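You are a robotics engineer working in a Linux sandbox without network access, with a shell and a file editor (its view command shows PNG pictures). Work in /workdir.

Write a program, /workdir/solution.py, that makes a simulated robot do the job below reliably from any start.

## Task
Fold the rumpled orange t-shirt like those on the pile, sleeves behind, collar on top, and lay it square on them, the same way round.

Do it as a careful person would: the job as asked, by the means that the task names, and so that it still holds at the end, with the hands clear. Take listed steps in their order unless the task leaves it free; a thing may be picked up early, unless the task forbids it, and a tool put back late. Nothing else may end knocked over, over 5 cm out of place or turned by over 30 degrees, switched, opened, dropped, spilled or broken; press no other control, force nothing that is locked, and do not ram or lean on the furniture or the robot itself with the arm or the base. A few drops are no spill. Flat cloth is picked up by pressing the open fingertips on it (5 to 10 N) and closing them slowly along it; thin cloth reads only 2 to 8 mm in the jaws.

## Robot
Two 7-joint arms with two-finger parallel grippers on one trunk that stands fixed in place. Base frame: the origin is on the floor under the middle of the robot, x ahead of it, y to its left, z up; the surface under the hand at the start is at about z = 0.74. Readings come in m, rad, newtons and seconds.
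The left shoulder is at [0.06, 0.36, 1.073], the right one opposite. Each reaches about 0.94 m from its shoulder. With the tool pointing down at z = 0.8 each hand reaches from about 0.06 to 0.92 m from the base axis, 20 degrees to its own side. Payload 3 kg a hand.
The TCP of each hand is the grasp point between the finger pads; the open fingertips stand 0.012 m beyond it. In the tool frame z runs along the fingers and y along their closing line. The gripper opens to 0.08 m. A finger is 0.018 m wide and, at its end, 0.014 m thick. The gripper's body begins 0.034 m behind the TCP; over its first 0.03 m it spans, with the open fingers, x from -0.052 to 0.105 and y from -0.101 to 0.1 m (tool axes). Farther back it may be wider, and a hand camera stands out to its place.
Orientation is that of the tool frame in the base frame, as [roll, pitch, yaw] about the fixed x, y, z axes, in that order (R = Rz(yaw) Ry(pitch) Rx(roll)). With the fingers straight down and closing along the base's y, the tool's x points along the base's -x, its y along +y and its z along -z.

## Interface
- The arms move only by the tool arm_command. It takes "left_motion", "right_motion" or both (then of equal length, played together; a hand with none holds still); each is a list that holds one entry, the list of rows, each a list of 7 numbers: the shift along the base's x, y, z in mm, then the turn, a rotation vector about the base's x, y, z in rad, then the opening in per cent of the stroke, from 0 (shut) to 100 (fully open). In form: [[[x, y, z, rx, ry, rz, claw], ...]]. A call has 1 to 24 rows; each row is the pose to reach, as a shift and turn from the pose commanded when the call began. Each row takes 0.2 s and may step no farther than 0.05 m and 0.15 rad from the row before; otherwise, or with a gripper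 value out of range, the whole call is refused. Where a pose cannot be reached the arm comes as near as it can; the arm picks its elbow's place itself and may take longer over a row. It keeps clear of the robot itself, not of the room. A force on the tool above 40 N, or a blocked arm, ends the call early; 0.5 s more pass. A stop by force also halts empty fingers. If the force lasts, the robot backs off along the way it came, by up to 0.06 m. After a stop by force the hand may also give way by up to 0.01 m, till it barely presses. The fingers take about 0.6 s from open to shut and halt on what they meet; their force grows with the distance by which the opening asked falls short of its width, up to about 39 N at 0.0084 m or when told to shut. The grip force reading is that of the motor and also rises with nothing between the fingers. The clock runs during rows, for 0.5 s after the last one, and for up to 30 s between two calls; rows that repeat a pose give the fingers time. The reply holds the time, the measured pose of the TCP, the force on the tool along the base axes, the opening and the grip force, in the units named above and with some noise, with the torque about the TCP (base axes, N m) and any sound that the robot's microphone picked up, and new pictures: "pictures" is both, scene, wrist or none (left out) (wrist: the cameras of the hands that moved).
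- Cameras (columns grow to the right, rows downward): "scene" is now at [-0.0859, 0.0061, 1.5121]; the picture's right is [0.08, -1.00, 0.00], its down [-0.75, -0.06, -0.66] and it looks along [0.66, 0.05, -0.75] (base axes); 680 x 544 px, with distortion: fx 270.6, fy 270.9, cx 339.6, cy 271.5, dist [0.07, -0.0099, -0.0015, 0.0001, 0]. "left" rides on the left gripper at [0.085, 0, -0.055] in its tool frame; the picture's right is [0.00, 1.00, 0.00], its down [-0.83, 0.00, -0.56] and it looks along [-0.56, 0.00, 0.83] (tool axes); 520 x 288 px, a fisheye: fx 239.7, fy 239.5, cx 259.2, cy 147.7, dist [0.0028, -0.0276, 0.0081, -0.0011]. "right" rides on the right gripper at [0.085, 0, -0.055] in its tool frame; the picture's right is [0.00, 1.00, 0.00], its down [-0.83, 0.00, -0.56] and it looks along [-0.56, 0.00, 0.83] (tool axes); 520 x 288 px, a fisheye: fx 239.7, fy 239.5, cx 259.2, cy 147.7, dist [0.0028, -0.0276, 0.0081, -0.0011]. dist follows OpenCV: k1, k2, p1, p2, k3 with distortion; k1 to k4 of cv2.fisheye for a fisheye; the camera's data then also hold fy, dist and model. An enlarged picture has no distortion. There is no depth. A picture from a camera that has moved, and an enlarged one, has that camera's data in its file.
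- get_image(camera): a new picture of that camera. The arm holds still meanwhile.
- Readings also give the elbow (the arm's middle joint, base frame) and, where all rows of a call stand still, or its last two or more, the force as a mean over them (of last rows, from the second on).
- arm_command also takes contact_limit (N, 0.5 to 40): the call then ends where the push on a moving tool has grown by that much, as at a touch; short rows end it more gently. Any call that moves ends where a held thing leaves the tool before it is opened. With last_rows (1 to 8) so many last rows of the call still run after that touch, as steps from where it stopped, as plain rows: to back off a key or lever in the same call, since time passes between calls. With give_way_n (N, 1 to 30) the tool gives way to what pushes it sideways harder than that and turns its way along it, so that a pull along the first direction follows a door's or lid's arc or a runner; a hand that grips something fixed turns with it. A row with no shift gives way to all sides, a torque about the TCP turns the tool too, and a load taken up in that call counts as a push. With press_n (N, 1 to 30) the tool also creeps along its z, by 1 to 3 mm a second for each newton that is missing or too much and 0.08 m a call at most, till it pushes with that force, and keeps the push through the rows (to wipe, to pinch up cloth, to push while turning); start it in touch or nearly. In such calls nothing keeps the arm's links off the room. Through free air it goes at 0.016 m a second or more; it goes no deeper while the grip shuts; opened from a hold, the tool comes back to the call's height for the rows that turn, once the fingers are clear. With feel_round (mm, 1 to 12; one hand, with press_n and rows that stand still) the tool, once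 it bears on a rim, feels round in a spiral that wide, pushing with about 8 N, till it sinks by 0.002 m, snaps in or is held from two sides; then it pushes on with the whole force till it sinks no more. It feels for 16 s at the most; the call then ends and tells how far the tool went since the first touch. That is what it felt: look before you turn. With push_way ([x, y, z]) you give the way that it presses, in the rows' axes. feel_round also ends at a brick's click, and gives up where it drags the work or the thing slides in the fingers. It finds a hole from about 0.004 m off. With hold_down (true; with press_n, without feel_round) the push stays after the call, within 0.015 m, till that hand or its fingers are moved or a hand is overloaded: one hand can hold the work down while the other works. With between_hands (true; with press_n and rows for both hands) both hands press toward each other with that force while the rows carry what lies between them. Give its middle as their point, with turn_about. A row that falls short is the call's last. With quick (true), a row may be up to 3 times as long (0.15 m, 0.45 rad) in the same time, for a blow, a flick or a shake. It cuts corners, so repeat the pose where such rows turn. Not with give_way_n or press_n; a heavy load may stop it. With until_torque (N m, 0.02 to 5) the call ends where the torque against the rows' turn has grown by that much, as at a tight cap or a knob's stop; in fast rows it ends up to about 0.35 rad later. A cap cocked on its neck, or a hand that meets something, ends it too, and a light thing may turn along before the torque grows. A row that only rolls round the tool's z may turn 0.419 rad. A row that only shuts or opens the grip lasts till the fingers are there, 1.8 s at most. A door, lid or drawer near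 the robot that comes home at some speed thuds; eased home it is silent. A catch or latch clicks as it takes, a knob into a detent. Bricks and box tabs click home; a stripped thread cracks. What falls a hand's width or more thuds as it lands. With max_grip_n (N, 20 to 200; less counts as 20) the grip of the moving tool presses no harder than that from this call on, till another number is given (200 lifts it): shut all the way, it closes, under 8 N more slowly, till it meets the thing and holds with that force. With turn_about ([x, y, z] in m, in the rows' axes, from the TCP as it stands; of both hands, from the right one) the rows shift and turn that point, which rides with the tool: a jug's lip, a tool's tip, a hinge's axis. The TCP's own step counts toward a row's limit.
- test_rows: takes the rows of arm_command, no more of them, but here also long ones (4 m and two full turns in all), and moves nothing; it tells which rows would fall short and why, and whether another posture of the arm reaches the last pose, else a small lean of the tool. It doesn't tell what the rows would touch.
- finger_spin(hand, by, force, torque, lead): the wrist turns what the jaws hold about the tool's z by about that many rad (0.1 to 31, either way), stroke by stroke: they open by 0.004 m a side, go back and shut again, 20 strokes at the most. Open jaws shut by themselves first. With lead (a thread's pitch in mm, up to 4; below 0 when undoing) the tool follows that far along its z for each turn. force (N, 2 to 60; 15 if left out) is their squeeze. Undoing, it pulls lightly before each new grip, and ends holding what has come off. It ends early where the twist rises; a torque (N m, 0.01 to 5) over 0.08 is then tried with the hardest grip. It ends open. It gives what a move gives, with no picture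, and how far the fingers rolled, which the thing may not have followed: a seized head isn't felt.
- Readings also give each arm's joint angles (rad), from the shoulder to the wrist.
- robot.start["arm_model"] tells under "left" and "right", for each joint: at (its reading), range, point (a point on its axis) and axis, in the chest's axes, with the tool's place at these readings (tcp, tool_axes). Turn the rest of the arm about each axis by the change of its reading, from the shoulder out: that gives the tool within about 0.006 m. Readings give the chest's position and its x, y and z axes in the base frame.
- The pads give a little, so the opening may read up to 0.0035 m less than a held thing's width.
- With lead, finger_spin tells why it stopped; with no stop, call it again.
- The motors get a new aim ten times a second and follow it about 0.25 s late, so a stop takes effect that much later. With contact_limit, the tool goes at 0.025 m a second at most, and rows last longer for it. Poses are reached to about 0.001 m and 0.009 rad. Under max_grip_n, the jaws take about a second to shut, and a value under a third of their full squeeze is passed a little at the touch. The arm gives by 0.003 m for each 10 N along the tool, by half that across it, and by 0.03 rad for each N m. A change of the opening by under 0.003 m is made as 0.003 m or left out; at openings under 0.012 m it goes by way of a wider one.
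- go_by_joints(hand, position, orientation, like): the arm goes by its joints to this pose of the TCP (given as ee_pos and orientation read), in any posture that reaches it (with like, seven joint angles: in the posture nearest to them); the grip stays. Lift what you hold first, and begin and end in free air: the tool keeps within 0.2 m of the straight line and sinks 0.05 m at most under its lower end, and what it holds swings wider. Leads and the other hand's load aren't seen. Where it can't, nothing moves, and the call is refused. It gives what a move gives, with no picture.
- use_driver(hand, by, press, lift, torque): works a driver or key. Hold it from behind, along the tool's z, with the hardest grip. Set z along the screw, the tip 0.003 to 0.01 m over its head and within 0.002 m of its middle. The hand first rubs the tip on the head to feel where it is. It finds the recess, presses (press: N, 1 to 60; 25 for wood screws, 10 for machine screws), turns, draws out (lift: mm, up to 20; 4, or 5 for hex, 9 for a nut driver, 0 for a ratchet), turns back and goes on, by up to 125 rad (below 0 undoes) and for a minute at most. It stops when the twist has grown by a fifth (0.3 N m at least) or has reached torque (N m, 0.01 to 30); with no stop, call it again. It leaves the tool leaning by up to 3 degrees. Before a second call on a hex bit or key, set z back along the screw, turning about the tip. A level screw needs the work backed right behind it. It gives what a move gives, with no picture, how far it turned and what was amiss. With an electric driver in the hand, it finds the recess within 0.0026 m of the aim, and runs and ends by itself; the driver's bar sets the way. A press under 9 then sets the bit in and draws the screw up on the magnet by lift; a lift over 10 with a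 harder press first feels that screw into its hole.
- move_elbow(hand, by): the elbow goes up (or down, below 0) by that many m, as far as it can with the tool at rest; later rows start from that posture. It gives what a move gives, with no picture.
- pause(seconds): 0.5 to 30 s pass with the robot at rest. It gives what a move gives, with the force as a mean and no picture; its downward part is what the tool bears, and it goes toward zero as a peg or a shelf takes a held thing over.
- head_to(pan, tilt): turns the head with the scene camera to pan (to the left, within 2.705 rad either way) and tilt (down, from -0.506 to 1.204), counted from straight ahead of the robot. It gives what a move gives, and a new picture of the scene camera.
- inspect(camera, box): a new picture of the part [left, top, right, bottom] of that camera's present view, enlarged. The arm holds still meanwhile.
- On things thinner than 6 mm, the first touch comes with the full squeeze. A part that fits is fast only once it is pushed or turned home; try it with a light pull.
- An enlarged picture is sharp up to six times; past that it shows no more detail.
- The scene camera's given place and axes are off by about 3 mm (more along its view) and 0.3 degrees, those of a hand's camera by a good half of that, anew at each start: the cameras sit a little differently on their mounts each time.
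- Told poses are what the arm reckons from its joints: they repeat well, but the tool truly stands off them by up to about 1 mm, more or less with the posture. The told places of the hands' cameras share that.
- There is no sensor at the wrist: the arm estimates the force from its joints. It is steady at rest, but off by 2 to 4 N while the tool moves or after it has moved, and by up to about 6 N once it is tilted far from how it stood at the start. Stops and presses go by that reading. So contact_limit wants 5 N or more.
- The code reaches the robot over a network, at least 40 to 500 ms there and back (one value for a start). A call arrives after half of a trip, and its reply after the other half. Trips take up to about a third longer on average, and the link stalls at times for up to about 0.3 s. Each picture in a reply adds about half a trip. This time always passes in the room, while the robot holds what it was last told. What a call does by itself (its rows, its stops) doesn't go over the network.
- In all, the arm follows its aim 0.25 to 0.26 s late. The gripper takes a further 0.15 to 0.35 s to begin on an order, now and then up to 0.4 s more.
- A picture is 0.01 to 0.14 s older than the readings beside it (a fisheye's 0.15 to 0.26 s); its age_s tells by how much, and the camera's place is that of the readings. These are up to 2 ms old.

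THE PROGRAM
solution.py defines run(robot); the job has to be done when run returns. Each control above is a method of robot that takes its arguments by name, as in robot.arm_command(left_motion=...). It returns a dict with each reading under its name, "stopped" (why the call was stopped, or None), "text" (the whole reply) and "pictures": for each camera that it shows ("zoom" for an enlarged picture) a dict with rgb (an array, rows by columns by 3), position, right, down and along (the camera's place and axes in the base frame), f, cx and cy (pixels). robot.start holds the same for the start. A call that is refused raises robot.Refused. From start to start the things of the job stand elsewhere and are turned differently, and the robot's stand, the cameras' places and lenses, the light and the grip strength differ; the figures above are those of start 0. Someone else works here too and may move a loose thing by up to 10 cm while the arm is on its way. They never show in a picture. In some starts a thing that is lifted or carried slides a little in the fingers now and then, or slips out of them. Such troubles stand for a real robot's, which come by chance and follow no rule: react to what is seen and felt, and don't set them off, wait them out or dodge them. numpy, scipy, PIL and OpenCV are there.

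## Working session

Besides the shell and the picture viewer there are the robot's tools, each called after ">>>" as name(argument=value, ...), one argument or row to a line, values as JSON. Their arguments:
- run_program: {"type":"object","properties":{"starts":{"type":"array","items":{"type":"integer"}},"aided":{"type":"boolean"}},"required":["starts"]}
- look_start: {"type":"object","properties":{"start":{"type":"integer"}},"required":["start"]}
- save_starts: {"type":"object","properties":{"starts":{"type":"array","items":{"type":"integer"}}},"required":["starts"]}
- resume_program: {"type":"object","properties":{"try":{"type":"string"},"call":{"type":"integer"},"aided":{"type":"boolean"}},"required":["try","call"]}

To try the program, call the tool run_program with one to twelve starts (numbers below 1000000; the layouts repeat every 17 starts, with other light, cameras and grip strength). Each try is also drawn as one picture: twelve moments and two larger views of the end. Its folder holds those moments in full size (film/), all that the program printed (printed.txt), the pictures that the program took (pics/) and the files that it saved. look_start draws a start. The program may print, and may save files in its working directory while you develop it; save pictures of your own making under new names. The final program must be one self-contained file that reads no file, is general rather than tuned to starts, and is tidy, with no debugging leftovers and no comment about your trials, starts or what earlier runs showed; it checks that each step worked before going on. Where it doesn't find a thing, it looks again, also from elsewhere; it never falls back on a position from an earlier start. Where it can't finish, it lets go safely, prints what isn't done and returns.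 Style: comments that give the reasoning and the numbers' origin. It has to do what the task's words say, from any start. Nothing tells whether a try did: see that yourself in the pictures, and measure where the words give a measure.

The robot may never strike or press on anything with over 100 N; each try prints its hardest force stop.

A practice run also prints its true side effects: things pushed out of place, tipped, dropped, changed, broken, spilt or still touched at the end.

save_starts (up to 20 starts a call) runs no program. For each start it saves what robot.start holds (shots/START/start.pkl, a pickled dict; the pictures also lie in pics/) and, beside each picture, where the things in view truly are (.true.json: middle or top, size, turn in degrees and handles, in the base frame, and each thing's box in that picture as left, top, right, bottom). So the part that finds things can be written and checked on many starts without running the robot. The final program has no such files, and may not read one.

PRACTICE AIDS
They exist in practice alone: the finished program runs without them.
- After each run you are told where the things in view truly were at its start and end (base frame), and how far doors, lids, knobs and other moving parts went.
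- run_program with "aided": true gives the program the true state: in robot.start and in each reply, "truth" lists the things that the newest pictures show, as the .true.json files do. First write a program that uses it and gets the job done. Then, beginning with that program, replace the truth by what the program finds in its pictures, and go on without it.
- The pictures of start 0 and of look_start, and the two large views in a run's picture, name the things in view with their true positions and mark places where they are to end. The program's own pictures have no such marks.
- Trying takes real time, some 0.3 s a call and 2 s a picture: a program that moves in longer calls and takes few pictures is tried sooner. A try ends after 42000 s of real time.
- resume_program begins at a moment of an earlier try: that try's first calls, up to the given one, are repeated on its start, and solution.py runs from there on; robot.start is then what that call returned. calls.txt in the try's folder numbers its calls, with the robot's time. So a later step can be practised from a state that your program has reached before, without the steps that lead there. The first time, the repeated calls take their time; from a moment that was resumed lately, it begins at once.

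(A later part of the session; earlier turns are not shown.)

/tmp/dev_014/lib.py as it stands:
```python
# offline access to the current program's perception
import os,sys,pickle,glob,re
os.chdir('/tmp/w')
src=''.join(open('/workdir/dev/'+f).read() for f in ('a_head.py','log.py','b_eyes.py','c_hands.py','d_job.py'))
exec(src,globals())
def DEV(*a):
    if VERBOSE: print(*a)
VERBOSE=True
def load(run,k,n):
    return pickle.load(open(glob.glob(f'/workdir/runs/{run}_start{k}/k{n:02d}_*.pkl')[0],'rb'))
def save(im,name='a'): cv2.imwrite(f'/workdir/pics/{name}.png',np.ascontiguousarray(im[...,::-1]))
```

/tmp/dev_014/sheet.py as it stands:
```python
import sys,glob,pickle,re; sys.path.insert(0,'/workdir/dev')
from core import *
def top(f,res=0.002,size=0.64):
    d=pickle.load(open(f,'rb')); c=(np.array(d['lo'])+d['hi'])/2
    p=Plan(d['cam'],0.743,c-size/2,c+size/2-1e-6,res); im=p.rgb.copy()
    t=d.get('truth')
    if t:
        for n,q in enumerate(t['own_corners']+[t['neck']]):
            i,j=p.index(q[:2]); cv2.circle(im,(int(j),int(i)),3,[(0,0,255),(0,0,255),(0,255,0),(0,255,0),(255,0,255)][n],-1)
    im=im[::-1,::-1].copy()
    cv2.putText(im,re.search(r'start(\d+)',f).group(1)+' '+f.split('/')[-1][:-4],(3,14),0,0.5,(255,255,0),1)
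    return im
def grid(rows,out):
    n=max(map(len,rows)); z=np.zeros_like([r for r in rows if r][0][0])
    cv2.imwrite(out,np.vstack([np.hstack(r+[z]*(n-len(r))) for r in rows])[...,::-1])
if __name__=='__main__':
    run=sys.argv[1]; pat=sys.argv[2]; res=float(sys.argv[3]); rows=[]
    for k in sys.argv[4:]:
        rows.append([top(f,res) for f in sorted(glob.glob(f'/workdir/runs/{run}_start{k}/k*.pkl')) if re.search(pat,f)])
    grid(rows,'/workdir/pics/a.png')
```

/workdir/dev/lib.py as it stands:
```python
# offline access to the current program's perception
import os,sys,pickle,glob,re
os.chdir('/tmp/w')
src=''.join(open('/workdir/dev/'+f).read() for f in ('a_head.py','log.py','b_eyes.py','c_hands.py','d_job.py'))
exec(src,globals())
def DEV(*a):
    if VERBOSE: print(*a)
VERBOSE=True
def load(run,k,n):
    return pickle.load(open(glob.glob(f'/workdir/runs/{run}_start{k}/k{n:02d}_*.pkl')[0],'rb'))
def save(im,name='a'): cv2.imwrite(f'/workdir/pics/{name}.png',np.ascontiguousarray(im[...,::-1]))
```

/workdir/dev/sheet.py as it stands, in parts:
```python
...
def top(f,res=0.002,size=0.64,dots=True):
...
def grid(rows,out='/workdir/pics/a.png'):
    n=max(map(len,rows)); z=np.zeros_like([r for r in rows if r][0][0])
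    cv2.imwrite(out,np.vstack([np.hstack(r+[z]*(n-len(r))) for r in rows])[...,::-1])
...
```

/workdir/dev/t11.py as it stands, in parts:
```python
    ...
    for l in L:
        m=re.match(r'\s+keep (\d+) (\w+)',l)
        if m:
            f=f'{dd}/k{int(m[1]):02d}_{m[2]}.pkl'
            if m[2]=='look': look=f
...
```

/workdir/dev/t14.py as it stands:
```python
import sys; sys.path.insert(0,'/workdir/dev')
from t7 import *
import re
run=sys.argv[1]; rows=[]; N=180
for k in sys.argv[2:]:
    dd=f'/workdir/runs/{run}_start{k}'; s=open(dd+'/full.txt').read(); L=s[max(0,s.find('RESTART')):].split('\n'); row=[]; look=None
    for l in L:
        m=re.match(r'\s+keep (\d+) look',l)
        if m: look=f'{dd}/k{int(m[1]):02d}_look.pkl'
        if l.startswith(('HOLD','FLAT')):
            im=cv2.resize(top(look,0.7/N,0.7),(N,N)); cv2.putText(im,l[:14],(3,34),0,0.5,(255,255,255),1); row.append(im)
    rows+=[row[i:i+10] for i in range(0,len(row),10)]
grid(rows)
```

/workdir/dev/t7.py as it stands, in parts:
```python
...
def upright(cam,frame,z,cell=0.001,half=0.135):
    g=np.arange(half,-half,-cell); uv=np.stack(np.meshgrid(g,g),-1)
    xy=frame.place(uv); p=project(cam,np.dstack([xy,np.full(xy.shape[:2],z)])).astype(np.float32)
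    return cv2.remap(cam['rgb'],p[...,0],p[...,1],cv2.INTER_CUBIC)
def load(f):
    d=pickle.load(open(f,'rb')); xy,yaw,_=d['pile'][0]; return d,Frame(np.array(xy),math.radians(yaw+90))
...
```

View /workdir/pics/a.png

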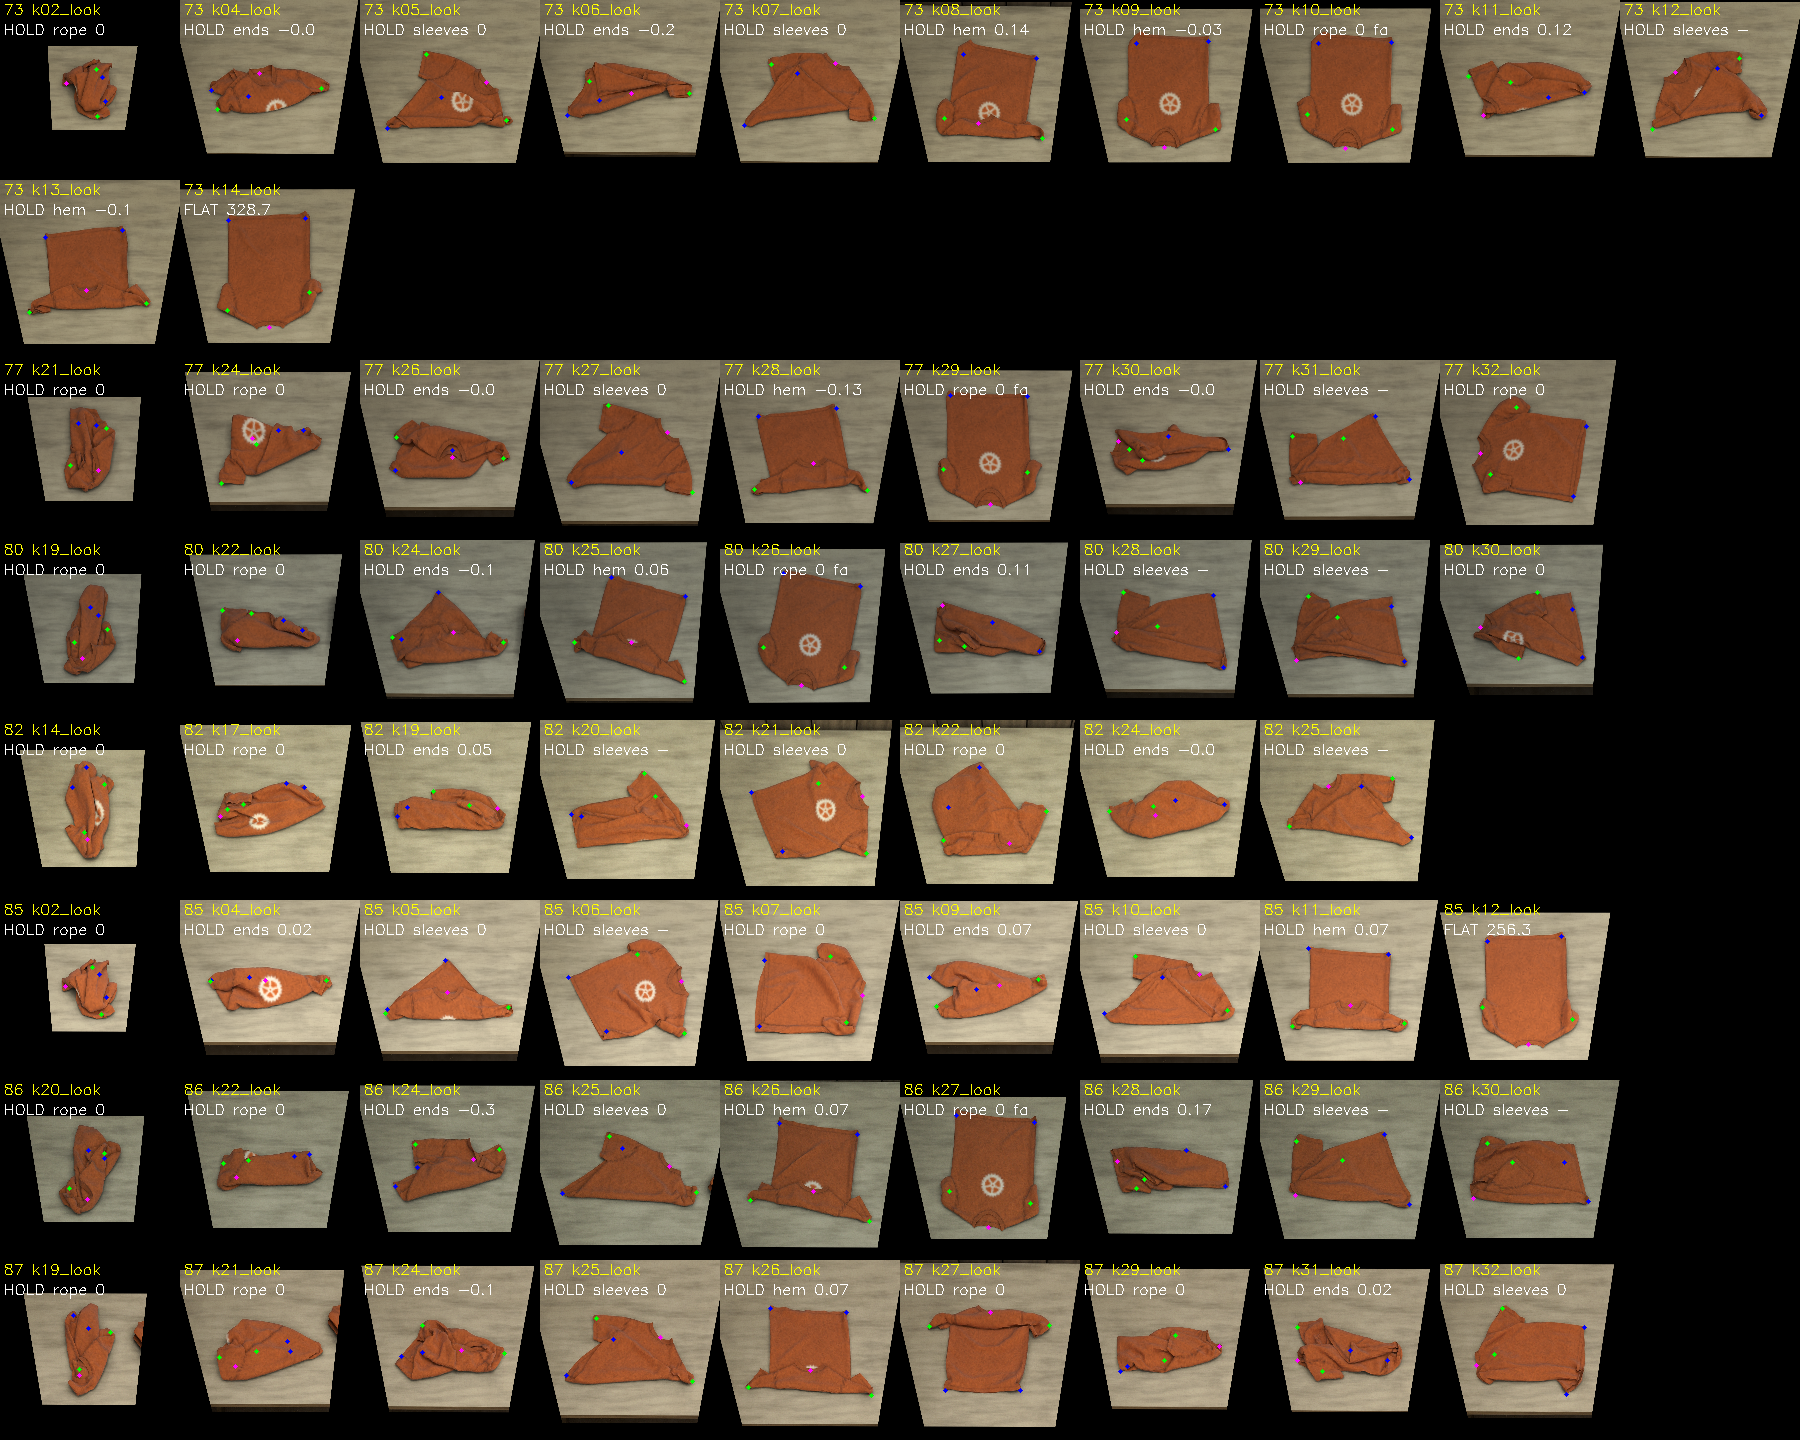

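```bash
cd /workdir; grep -l "face up" runs/0*/full.txt; grep -n "def turn_over" -A8 dev/old/v35/d_job.py; grep -n "face up" -B3 -A12 dev/old/v35/d_job.py | head -60; awk '/keep 26 look/,/keep 27 look/' runs/037_start87/full.txt | cut -c1-260; awk '/^strip/,/^HOLD/' runs/037_start82/full.txt | cut -c1-330 | grep -v "^      T"
```

```text
runs/024_start27/full.txt
runs/024_start30/full.txt
runs/030_start37/full.txt
runs/035_start74/full.txt
runs/036_start66/full.txt
runs/037_start73/full.txt
runs/037_start77/full.txt
runs/037_start80/full.txt
runs/037_start86/full.txt
34-                return shape, flat
35-            self.rounds -= 1
36-            kind, grips, turn = self.choose_hold(shape, done, failed) if room and not in_place else ("rope", None, 0)
37:            DEV("HOLD", kind, round(turn, 2), "face up" if in_place else "")  #DEV
38-            try:
39-                if grips:
40-                    self.pinch(grips, 0.004 if kind == "hem" else 0.008)
41-                    self.lay_flat(kind, turn)
42-                elif in_place:
43:                    # It lies face up. The wearer's left side must come to the right hand, where a rope's held end goes.
44-                    kind = self.lay_rope(shape.edge(flat, -1, SLEEVE_V))
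45-                else:
46-                    # After a failure, another side of the cloth is tried.
47-                    kind = self.lay_rope(self.true_tip(shape, way(2.0 * (failed.count("rope") // 2))))
48-                done, failed = done + [kind], []
49-            except Mishap as mishap:
50-                DEV("MISHAP", mishap)  #DEV
51-                failed.append(kind)
52-                laid = self.recover()
53-                if laid:
54-                    done, failed = done + [laid], []
55-        raise GiveUp("the shirt could not be spread out")
   keep 26 look [([0.585, -0.48], -122.0, 0), ([0.582, -0.477], -123.0, 0)]
   hem 3.4
   hem 3.4
   hem 4.0
   hem 4.0
   hem 4.0
HOLD hem 0.07 
[5735s t=393.5] 14 rows   | l [0.4499, 0.2184, 0.76] err=1 yaw=-1.64 lean=0.00 F=[-0.5, 2.4, 1.8] gap=0.0362 g=0.1 q=[0.0, 0.4, 0.2, 2.6, -0.5, 0.2, -0.9] | r [0.4285, -0.0961, 0.7598] err=0 yaw=1.58 lean=0.00 F=[-0.5, 1.2, -0.3] gap=0.0355 g=0.0 q=[0.7, 0.4, 
      T [[0.728, -0.084, 0.743], [0.742, 0.213, 0.752], [0.439, 0.299, 0.748], [0.406, -0.18, 0.756]] [0.504, 0.056, 0.746] 0.73 0.767
[5757s t=394.9] 4 rows {'press_n': 8, 'push_way': [0, 0, -1]}  | l [0.4504, 0.2182, 0.7561] err=4 yaw=-1.64 lean=0.01 F=[-0.5, 1.6, 5.1] gap=0.0362 g=0.1 q=[0.0, 0.4, 0.2, 2.6, -0.5, 0.2, -0.9] | r [0.4287, -0.0958, 0.7561] err=4 yaw=1.58 lean=0.00 F=[-3.1, -0
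      T [[0.728, -0.084, 0.743], [0.742, 0.213, 0.752], [0.439, 0.299, 0.749], [0.407, -0.18, 0.756]] [0.503, 0.056, 0.746] 0.73 0.767
   thickness {'left': 4.0, 'right': 4.0} {'left': 0.09, 'right': 0.1}
[5808s t=397.1] 8 rows   | l [0.4593, 0.2179, 0.7564] err=0 yaw=-1.64 lean=0.01 F=[-1.0, 0.8, 3.8] gap=0.0066 g=11.1 q=[0.0, 0.4, 0.2, 2.6, -0.5, 0.2, -0.9] | r [0.4374, -0.095, 0.7563] err=1 yaw=1.58 lean=0.00 F=[-3.6, 0.8, 9.3] gap=0.0061 g=6.6 q=[0.7, 0.5, 
      T [[0.724, -0.086, 0.743], [0.74, 0.212, 0.752], [0.444, 0.295, 0.748], [0.408, -0.172, 0.763]] [0.504, 0.055, 0.749] 0.71 0.77
[5834s t=398.3] 3 rows   | l [0.4599, 0.2184, 0.8748] err=2 yaw=-1.64 lean=0.00 F=[0.8, 0.9, -1.1] gap=0.0065 g=10.5 q=[-0.2, 0.0, 0.6, 2.7, -0.0, 0.5, -1.3] | r [0.4377, -0.0959, 0.8727] err=4 yaw=1.59 lean=0.00 F=[-0.9, 1.5, 0.5] gap=0.006 g=5.1 q=[0.8, 0.1,
      T [[0.676, -0.076, 0.743], [0.694, 0.213, 0.752], [0.456, 0.294, 0.85], [0.419, -0.168, 0.838]] [0.477, 0.057, 0.815] 0.58 0.88
[6015s t=404.6] 24 rows   | l [0.6612, 0.2065, 0.8436] err=1 yaw=-1.57 lean=0.04 F=[-1.3, 0.4, -0.1] gap=0.0063 g=9.7 q=[-0.1, 0.6, 0.4, 1.9, -0.3, 0.7, -1.1] | r [0.6607, -0.1078, 0.8448] err=2 yaw=1.66 lean=0.04 F=[-1.1, 0.6, -0.4] gap=0.0058 g=3.9 q=[0.6, 0
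      T [[0.486, -0.069, 0.742], [0.487, 0.216, 0.748], [0.664, 0.278, 0.807], [0.66, -0.183, 0.809]] [0.69, 0.047, 0.784] 0.51 0.849
[6052s t=405.9] 3 rows   | l [0.7569, 0.2067, 0.7643] err=0 yaw=-1.57 lean=0.00 F=[0.2, 0.6, 1.0] gap=0.0063 g=10.0 q=[-0.0, 1.0, 0.3, 1.4, -0.3, 0.8, -1.2] | r [0.757, -0.1073, 0.7638] err=1 yaw=1.66 lean=0.00 F=[-0.6, 1.3, -0.9] gap=0.0058 g=3.4 q=[0.5, 1.0,
      T [[0.487, -0.073, 0.749], [0.487, 0.219, 0.742], [0.734, 0.282, 0.748], [0.735, -0.183, 0.747]] [0.788, 0.044, 0.742] 0.69 0.775
[6087s t=411.2] 21 rows   | l [0.5505, 0.3797, 1.1] err=1 yaw=-0.50 lean=0.00 F=[0.2, 1.6, 0.7] gap=0.0355 g=0.0 q=[-0.3, -0.2, 0.2, 2.2, 0.0, 1.1, -0.6] | r [0.5501, -0.379, 1.0996] err=1 yaw=0.50 lean=0.00 F=[-1.0, 0.5, -0.3] gap=0.0347 g=0.1 q=[0.6, -0.2, -
      T [[0.487, -0.073, 0.749], [0.487, 0.219, 0.742], [0.737, 0.282, 0.747], [0.739, -0.185, 0.745]] [0.792, 0.046, 0.742] 0.7 0.774
   keep 27 look [([0.585, -0.48], -122.0, 0), ([0.582, -0.477], -123.0, 0)]
strip [[77, 80, 81, 83, 84, 86, 86, 94], [93, 92, 91, 90, 86, 90, 93, 96]]
[3235s t=193.6] 10 rows   | r [0.5483, -0.2827, 1.0692] err=1 yaw=-0.30 lean=0.42 F=[0.5, -0.3, 1.3] gap=0.0795 g=0.1 q=[0.2, 0.1, -0.1, 1.9, 0.2, 1.5, 0.3]
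[3241s t=195.9] 6 rows   | r [0.4679, -0.4563, 1.0691] err=0 yaw=-0.30 lean=0.42 F=[0.4, 0.5, -0.7] gap=0.0795 g=0.0 q=[0.1, -0.1, -0.3, 2.2, -0.0, 1.5, 0.1]
   keep 12 folded [([0.458, -0.356], -115.0, 0), ([0.456, -0.347], -117.0, 0)]
folded [ 0.455 -0.354] -24.8 [0.182 0.215] top 0.775 print [ 0.    -0.055] fill 0.97 shading 0.026 [([0.458, -0.356], -115.0, 0), ([0.456, -0.347], -117.0, 0)]
[3248s t=198.9] 10 rows   | r [0.5499, -0.3805, 1.1013] err=1 yaw=0.50 lean=0.00 F=[0.1, -1.3, 0.4] gap=0.0362 g=0.1 q=[0.2, -0.2, -0.2, 2.2, -0.1, 1.1, -0.5]
loading 0.08 4.5 0.052 far 0.762
[3253s t=202.0] 11 rows   | r [0.4256, -0.4848, 0.7563] err=1 yaw=1.14 lean=0.15 F=[0.2, 0.7, 0.3] gap=0.08 g=0.0 q=[0.2, 0.4, -0.4, 2.6, 1.2, 0.3, -2.4]
[3264s t=205.9] 16 rows   | r [0.4933, -0.4096, 0.8764] err=0 yaw=1.49 lean=0.15 F=[1.7, -0.6, -1.1] gap=0.08 g=0.0 q=[0.5, 0.1, -0.6, 2.6, 0.4, 0.5, -1.9]
[3271s t=209.8] 16 rows   | r [0.413, -0.3687, 1.0704] err=0 yaw=3.09 lean=0.42 F=[1.2, -0.2, 0.0] gap=0.08 g=0.0 q=[0.4, -0.9, -0.5, 2.9, -0.6, 0.7, -2.7]
[3277s t=212.0] 6 rows   | r [0.4278, -0.1788, 1.07] err=1 yaw=3.09 lean=0.42 F=[0.5, 0.8, -0.2] gap=0.08 g=0.1 q=[0.6, -0.6, -0.1, 2.8, -0.5, 0.7, -2.3]
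   keep 13 folded [([0.475, -0.281], -92.0, 0), ([0.473, -0.282], -93.0, 0)]
folded [ 0.474 -0.278] -2.0 [0.181 0.214] top 0.775 print [ 0.001 -0.055] fill 0.964 shading 0.027 [([0.475, -0.281], -92.0, 0), ([0.473, -0.282], -93.0, 0)]
[3289s t=217.6] 22 rows   | r [0.5441, -0.3713, 1.0993] err=1 yaw=0.62 lean=0.02 F=[-2.6, -0.7, -1.1] gap=0.038 g=0.0 q=[0.1, -0.2, -0.2, 2.2, -0.0, 1.1, -0.6]
[3293s t=219.0] 1 rows   | r [0.5504, -0.38, 1.101] err=1 yaw=0.50 lean=0.00 F=[-0.3, -0.1, -1.6] gap=0.035 g=0.1 q=[0.1, -0.2, -0.2, 2.2, -0.0, 1.1, -0.5]
[3315s t=222.8] 15 rows   | l [0.3943, 0.1396, 0.7625] err=1 yaw=-1.55 lean=0.00 F=[3.4, -1.6, 0.0] gap=0.0407 g=0.0 q=[0.4, 0.4, 0.1, 2.7, -0.3, 0.1, -0.7] | r [0.3966, -0.0079, 0.7627] err=1 yaw=1.59 lean=0.00 F=[1.3, 0.3, 0.9] gap=0.041 g=0.0 q=[0.6, 0.5, 0.1, 2.4, -0.2, 0.3, -0.6]
[3347s t=224.3] 4 rows {'press_n': 8, 'push_way': [0, 0, -1]}  | l [0.3948, 0.1395, 0.7562] err=6 yaw=-1.55 lean=0.01 F=[2.2, -0.7, 5.6] gap=0.0405 g=0.1 q=[0.4, 0.4, 0.1, 2.7, -0.4, 0.1, -0.7] | r [0.3969, -0.0078, 0.7566] err=6 yaw=1.59 lean=0.01 F=[0.1, -0.3, 3.9] gap=0.0409 g=0.1 q=[0.6, 0.5, 0.1, 2.4, -0.2, 0.3, -0.6]
[3386s t=225.9] 4 rows {'press_n': 8, 'push_way': [0, 0, -1]}  | l [0.3951, 0.1393, 0.7559] err=0 yaw=-1.55 lean=0.01 F=[0.8, -0.2, 7.5] gap=0.0405 g=0.1 q=[0.4, 0.4, 0.1, 2.7, -0.4, 0.1, -0.7] | r [0.3968, -0.0075, 0.7561] err=1 yaw=1.59 lean=0.01 F=[0.7, -1.8, 7.7] gap=0.041 g=0.1 q=[0.6, 0.5, 0.1, 2.4, -0.2, 0.3, -0.6]
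   thickness {'left': 3.5, 'right': 3.7} {'left': 0.0, 'right': 0.0}
[3464s t=228.2] 8 rows   | l [0.4021, 0.1393, 0.7561] err=1 yaw=-1.55 lean=0.01 F=[2.3, -2.4, 8.3] gap=0.0015 g=1.2 q=[0.4, 0.4, 0.1, 2.6, -0.3, 0.1, -0.7] | r [0.4035, -0.0074, 0.7562] err=1 yaw=1.58 lean=0.01 F=[-0.8, 0.8, 8.0] gap=0.0027 g=7.8 q=[0.6, 0.5, 0.1, 2.4, -0.2, 0.3, -0.6]
[3492s t=229.1] 1 rows   | l [0.4021, 0.1393, 0.7562] err=0 yaw=-1.55 lean=0.01 F=[2.3, -2.4, 8.3] gap=0.0015 g=1.5 q=[0.4, 0.4, 0.1, 2.6, -0.3, 0.1, -0.7] | r [0.4035, -0.0074, 0.7562] err=0 yaw=1.58 lean=0.01 F=[-0.7, 0.9, 7.8] gap=0.0027 g=7.8 q=[0.6, 0.5, 0.1, 2.4, -0.2, 0.3, -0.6]
lift 0.074 -0.068 0.192 -0.01 [0.0015, 0.0027]
[3560s t=232.5] 13 rows   | l [0.634, 0.1547, 1.2007] err=3 yaw=-1.55 lean=0.28 F=[2.4, -0.4, -0.6] gap=0.0 g=29.6 q=[0.0, 0.1, 0.2, 1.6, 0.3, 1.3, -1.3] | r [0.6372, -0.0144, 1.2002] err=4 yaw=1.59 lean=0.28 F=[-0.6, 0.7, -1.2] gap=0.0027 g=7.7 q=[0.3, 0.3, 0.3, 1.4, 0.2, 1.3, -1.1]
RESTART the cloth isn't in the jaws
[3627s t=237.9] 21 rows   | l [0.5499, 0.3799, 1.1002] err=0 yaw=-0.50 lean=0.00 F=[0.7, -1.3, 0.7] gap=0.037 g=0.1 q=[-0.1, -0.2, 0.1, 2.2, 0.0, 1.1, -0.6]
[3642s t=239.0] 2 rows   | r [0.6375, -0.0141, 1.2003] err=0 yaw=1.59 lean=0.00 F=[-1.3, 0.0, 0.6] gap=0.0027 g=6.9 q=[0.4, 0.4, 0.2, 1.2, -0.1, 1.6, -1.0]
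[3826s t=244.5] 24 rows   | r [0.4263, 0.0796, 0.7729] err=1 yaw=1.59 lean=0.00 F=[1.0, 0.4, 0.6] gap=0.0027 g=7.4 q=[0.7, 0.6, 0.2, 2.1, -0.2, 0.4, -0.5]
[3900s t=250.3] 23 rows   | r [0.5492, -0.3798, 1.1004] err=1 yaw=0.50 lean=0.00 F=[0.7, 0.1, -0.4] gap=0.0367 g=0.1 q=[0.1, -0.2, -0.1, 2.2, -0.0, 1.1, -0.5]
   keep 14 look [([0.475, -0.281], -92.0, 0), ([0.473, -0.282], -93.0, 0)]
[3911s t=254.8] 16 rows   | r [0.5122, -0.1485, 0.7579] err=0 yaw=1.54 lean=0.45 F=[-0.5, -1.1, 1.4] gap=0.0798 g=0.1 q=[0.4, 0.6, 0.1, 2.1, -0.6, 0.8, -0.5]
[3922s t=258.7] 16 rows   | r [0.5406, -0.2498, 0.8784] err=1 yaw=1.13 lean=0.45 F=[0.0, -0.3, -2.2] gap=0.0798 g=0.0 q=[0.3, 0.3, 0.0, 2.2, -0.4, 1.0, -0.5]
[3930s t=262.8] 17 rows   | r [0.5445, -0.2919, 1.0702] err=1 yaw=-0.47 lean=0.42 F=[0.4, 1.7, -1.2] gap=0.0798 g=0.0 q=[0.1, 0.1, -0.1, 2.0, 0.2, 1.5, 0.5]
[3935s t=265.0] 6 rows   | r [0.464, -0.4648, 1.0699] err=0 yaw=-0.47 lean=0.42 F=[0.7, 0.8, -0.4] gap=0.0798 g=0.0 q=[-0.0, -0.1, -0.2, 2.2, 0.0, 1.5, 0.2]
   keep 15 folded [([0.457, -0.355], -117.0, 0), ([0.454, -0.349], -118.0, 0)]
folded [ 0.454 -0.354] -26.5 [0.181 0.214] top 0.774 print [ 0.002 -0.056] fill 0.965 shading 0.026 [([0.457, -0.355], -117.0, 0), ([0.454, -0.349], -118.0, 0)]
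[3943s t=268.3] 11 rows   | r [0.5503, -0.38, 1.0997] err=1 yaw=0.50 lean=0.00 F=[-0.8, -2.2, 0.4] gap=0.0363 g=0.2 q=[0.1, -0.2, -0.2, 2.2, -0.0, 1.1, -0.5]
HOLD rope 0 
```

```bash
cd /workdir; sed -i "s/L=s\[max(0,s.find('RESTART')):\]/L=s[(0 if 'ALL' in os.environ else max(0,s.find('RESTART'))):]/; s/^import re$/import re,os/" dev/t14.py; ALL=1 python3 dev/t14.py 036 66 62 78
```

```text
(no output)
```

View /workdir/pics/a.png

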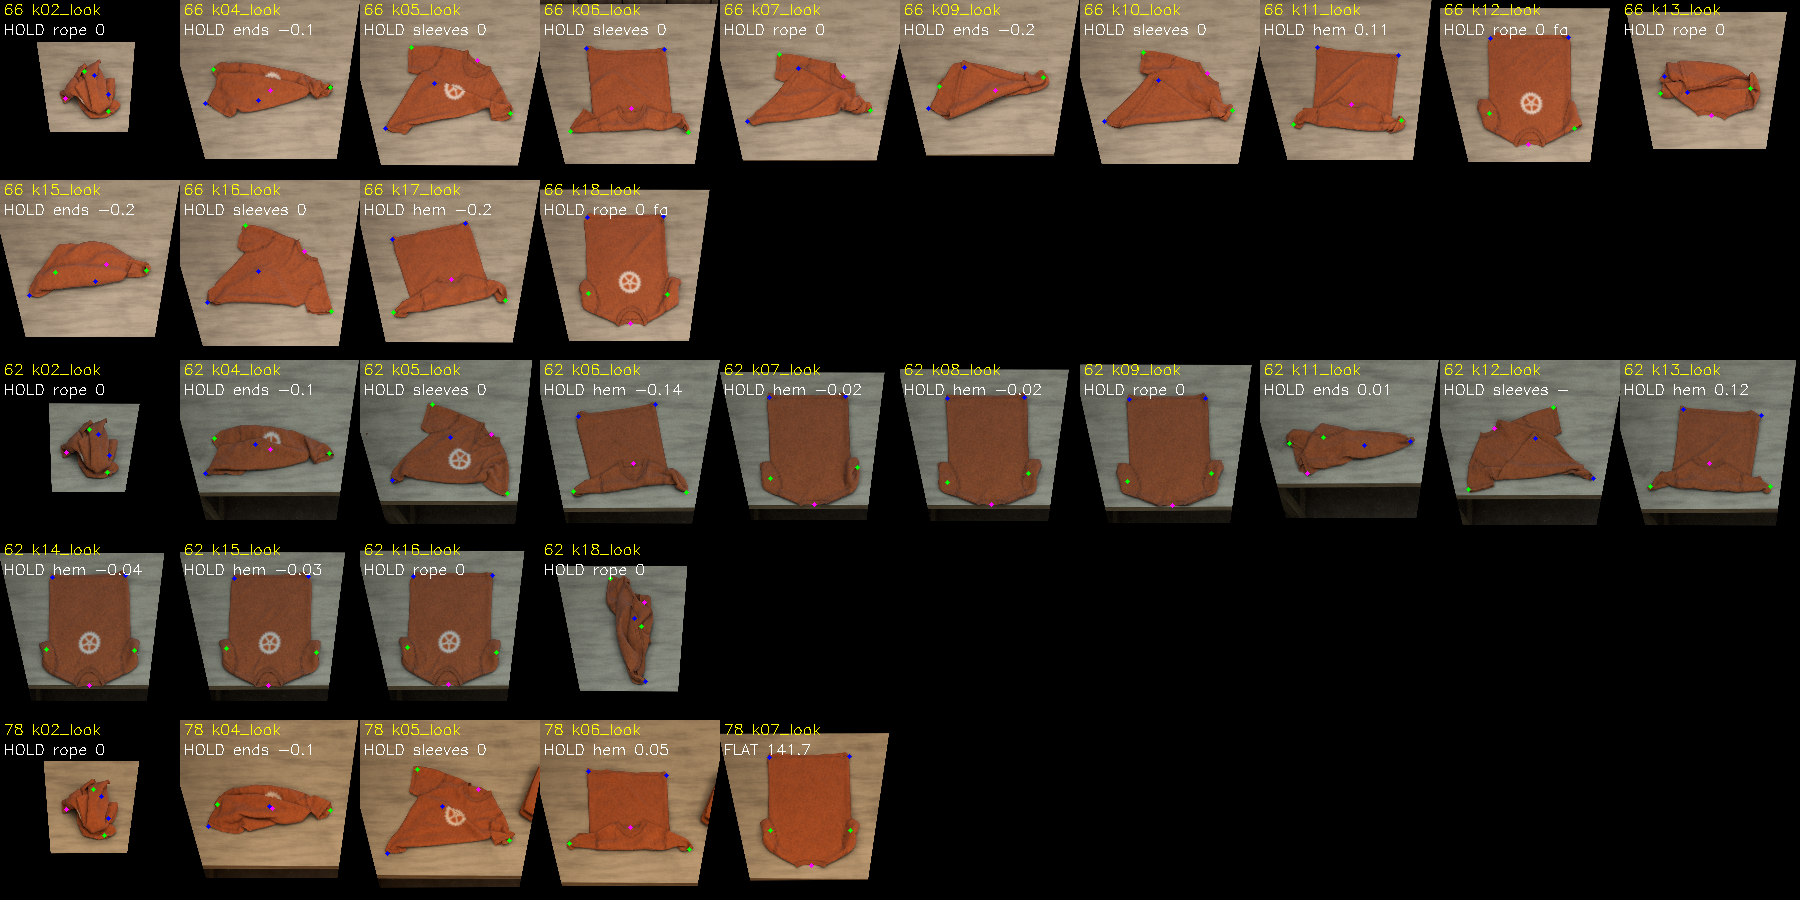

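```bash
cd /workdir; cat dev/t7.py; cat > dev/ds.py <<'E'
# dataset of looks on which a hold was chosen
import sys; sys.path.insert(0,'/workdir/dev')
import glob,re,pickle,os
def looks(first=21):
    out=[]
    for f in sorted(glob.glob('/workdir/runs/0*_start*/full.txt')):
        dd=os.path.dirname(f); run,k=re.match(r'.*/(\d+)_start(\d+)',dd).groups()
        if int(run)<first: continue
        look=None; prev='start'
        for l in open(f):
            m=re.match(r'\s+keep (\d+) look',l)
            if m: look=f'{dd}/k{int(m[1]):02d}_look.pkl'
            if l.startswith(('HOLD','FLAT')) and look:
                kind=l.split()[1] if l.startswith('HOLD') else 'FLAT'
                if os.path.exists(look): out.append(dict(f=look,run=run,k=k,prev=prev,kind=kind))
                prev=kind; look=None
            if l.startswith('MISHAP'): prev+='!'
            if l.startswith('RESTART'): prev='restart'
    return out
if __name__=='__main__':
    from collections import Counter
    L=looks(); print(len(L)); print(sorted(Counter((d['prev'],d['kind']) for d in L).items()))
E
python3 dev/ds.py
```

```text
# top views of ends in the pile's frame, with a high-pass version
import sys; sys.path.insert(0,'/workdir/dev')
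from sheet import *
def upright(cam,frame,z,cell=0.001,half=0.135):
    g=np.arange(half,-half,-cell); uv=np.stack(np.meshgrid(g,g),-1)
    xy=frame.place(uv); p=project(cam,np.dstack([xy,np.full(xy.shape[:2],z)])).astype(np.float32)
    return cv2.remap(cam['rgb'],p[...,0],p[...,1],cv2.INTER_CUBIC)
def load(f):
    d=pickle.load(open(f,'rb')); xy,yaw,_=d['pile'][0]; return d,Frame(np.array(xy),math.radians(yaw+90))
if __name__=='__main__':
    tiles=[]
    for r in sys.argv[1:]:
      for dd in sorted(glob.glob(f'/workdir/runs/{r}*')):
        fs=sorted(glob.glob(dd+'/k*_folded.pkl'))
        if 'laid' not in open(dd+'/full.txt').read(): continue
        d,fr=load(fs[-1]); im=upright(d['cams'][0],fr,0.80)
        L=np.log(im[...,0].astype(np.float32)+10); hp=cv2.GaussianBlur(L,(0,0),2)-cv2.GaussianBlur(L,(0,0),8)
        hp=np.repeat(np.clip(128+hp*900,0,255).astype(np.uint8)[...,None],3,2)
        t=d['truth']; n=fr.own(np.array(t['neck'][:2]))
        cv2.putText(im,dd.split('/')[-1].replace('_start',' ')+f" n{n[0]*1000:.0f},{n[1]*1000:.0f} z{t['top_z']}",(3,14),0,0.45,(255,255,0),1)
        tiles+=[im,hp]
    grid([tiles[i:i+6] for i in range(0,len(tiles),6)])
490
[(('ends', 'hem'), 59), (('ends', 'rope'), 1), (('ends', 'sleeves'), 53), (('ends!', 'ends'), 1), (('hem', 'FLAT'), 76), (('hem', 'hem'), 9), (('hem', 'rope'), 14), (('hem!', 'hem'), 1), (('hem!', 'rope'), 1), (('restart', 'rope'), 16), (('rope', 'ends'), 112), (('rope', 'rope'), 8), (('rope!', 'rope'), 2), (('sleeves', 'hem'), 32), (('sleeves', 'rope'), 15), (('sleeves', 'sleeves'), 17), (('sleeves!', 'ends'), 1), (('sleeves!', 'rope'), 1), (('start', 'rope'), 71)]
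```

```bash
cd /workdir; cat dev/sheet.py; cat > dev/t17.py <<'E'
import sys; sys.path.insert(0,'/workdir/dev')
from t7 import *
from ds import looks
L=[d for d in looks() if eval(sys.argv[1])]; N=150; tiles=[]
for d in L:
    im=cv2.resize(top(d['f'],0.7/N,0.7),(N,N)); cv2.putText(im,d['run'][1:]+' '+d['prev']+'>'+d['kind'],(3,28),0,0.4,(255,255,255),1); tiles.append(im)
grid([tiles[i:i+12] for i in range(0,len(tiles),12)])
E
python3 dev/t17.py "(d['prev'],d['kind']) in (('ends','sleeves'),('ends','rope'),('sleeves','sleeves'),('sleeves','rope'),('hem','rope'))"
```

```text
import sys,glob,pickle,re; sys.path.insert(0,'/workdir/dev')
from lib import *
def top(f,res=0.002,size=0.64,dots=True):
    d=pickle.load(open(f,'rb')); z=0.743
    if 'lo' in d: c=(np.array(d['lo'])+d['hi'])/2
    else: c=np.array(d['pile'][0][0]); z=0.79
    if 'folded' in f and d.get('truth'): z=0.76 if d['truth']['centre'][2]<0.775 else 0.795
    p=Plan(d['cam'],z,c-size/2,c+size/2-1e-6,res); im=p.rgb.copy()
    t=d.get('truth')
    if t and dots:
        for n,q in enumerate(t['own_corners']+[t['neck']]):
            i,j=(q[:2]-p.low)/res; cv2.circle(im,(int(j),int(i)),2,[(0,0,255),(0,0,255),(0,255,0),(0,255,0),(255,0,255)][n],-1)
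    if z>0.77 and d.get('pile'):
        xy,yaw,_=d['pile'][0]; q=Frame(np.array(xy),math.radians(yaw+90)).place(mirrored([(1,1),(1,-1)])*[.189/2,.229/2])
        cv2.polylines(im,[((q-p.low)/res)[:,::-1].astype(np.int32)],True,(0,255,255),1)
    im=im[::-1,::-1].copy()
    cv2.putText(im,re.search(r'start(\d+)',f).group(1)+' '+f.split('/')[-1][:-4],(3,14),0,0.5,(255,255,0),1)
    return im
def grid(rows,out='/workdir/pics/a.png'):
    n=max(map(len,rows)); z=np.zeros_like([r for r in rows if r][0][0])
    cv2.imwrite(out,np.vstack([np.hstack(r+[z]*(n-len(r))) for r in rows])[...,::-1])
def after(run,k,mark):
    s=open(f'/workdir/runs/{run}_start{k}/full.txt').read()
    return max([int(n) for n in re.findall(r'keep (\d+)',s[:s.index(mark)])]) if mark in s else 99
if __name__=='__main__':
    # sheet.py RUN regex[@MARK] res[,size] starts...
    run=sys.argv[1]; pat,_,mark=sys.argv[2].partition('@'); a=[float(v) for v in sys.argv[3].split(',')]; rows=[]
    for k in sys.argv[4:]:
        n0=after(run,k,mark) if mark else 0
        rows.append([top(f,*a) for f in sorted(glob.glob(f'/workdir/runs/{run}_start{k}/k*.pkl')) if re.search(pat,f) and int(f.split('/')[-1][1:3])>=n0])
    grid(rows)
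```

View /workdir/pics/a.png

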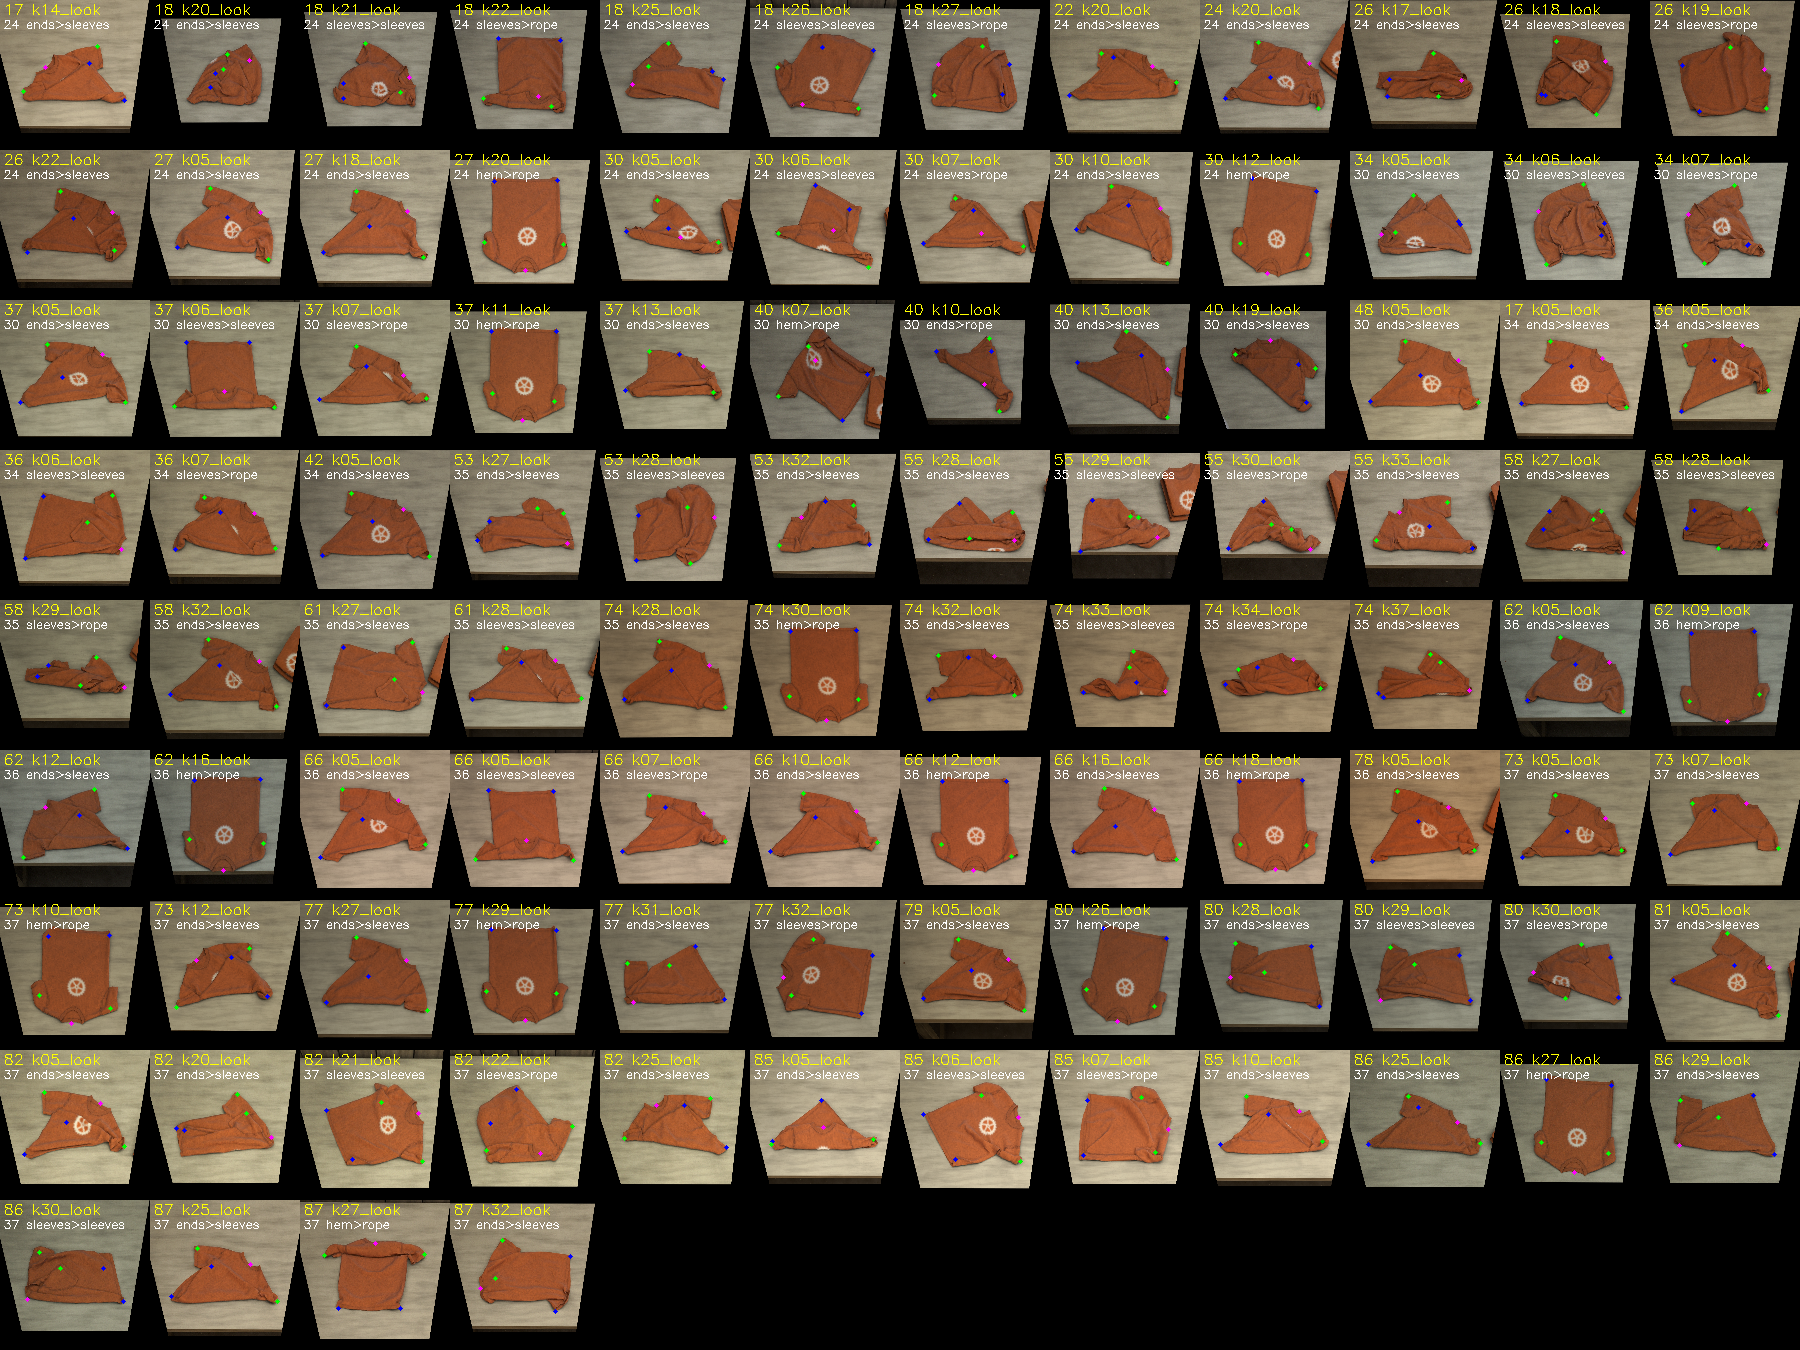

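```bash
cd /workdir; cat > dev/t18.py <<'E'
# the last measurement of every lay: oblique view + top view
import sys; sys.path.insert(0,'/workdir/dev')
from t7 import *
import re
run=sys.argv[1]; tiles=[]; N=300
for k in sys.argv[2:]:
    dd=f'/workdir/runs/{run}_start{k}'
    lays=[]; raw=None; fol=None
    for l in open(dd+'/full.txt'):
        if l.startswith('REL end') or l.startswith('LANDED'): lays.append(None)
        m=re.match(r'\s+keep (\d+) (\w+)',l)
        if m:
            f=f'{dd}/k{int(m[1]):02d}_{m[2]}.pkl'
            if m[2]=='endraw': raw=f
            if m[2]=='folded': fol=f
        if l.startswith('laid') and lays: lays[-1]=(raw,fol)
    for n,x in enumerate(lays):
        if not x: continue
        d,fr=load(x[1]); im=cv2.resize(upright(d['cams'][0],fr,0.80,cell=0.0009,half=0.15),(N,N))
        def px(u,v): return (int((0.15-u)/0.3*N),int((0.15-v)/0.3*N))
        cv2.rectangle(im,px(.0945,.1145),px(-.0945,-.1145),(0,255,255),1)
        cv2.putText(im,f"{k}.{n+1}",(3,14),0,0.5,(255,255,0),1)
        tiles+=[cv2.resize(pickle.load(open(x[0],'rb'))['cam']['rgb'],(N,N),interpolation=cv2.INTER_AREA),im]
grid([tiles[i:i+6] for i in range(0,len(tiles),6)])
E
python3 dev/t18.py 037 73 77 79 81 83 84 85 86
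```

```text
(no output)
```

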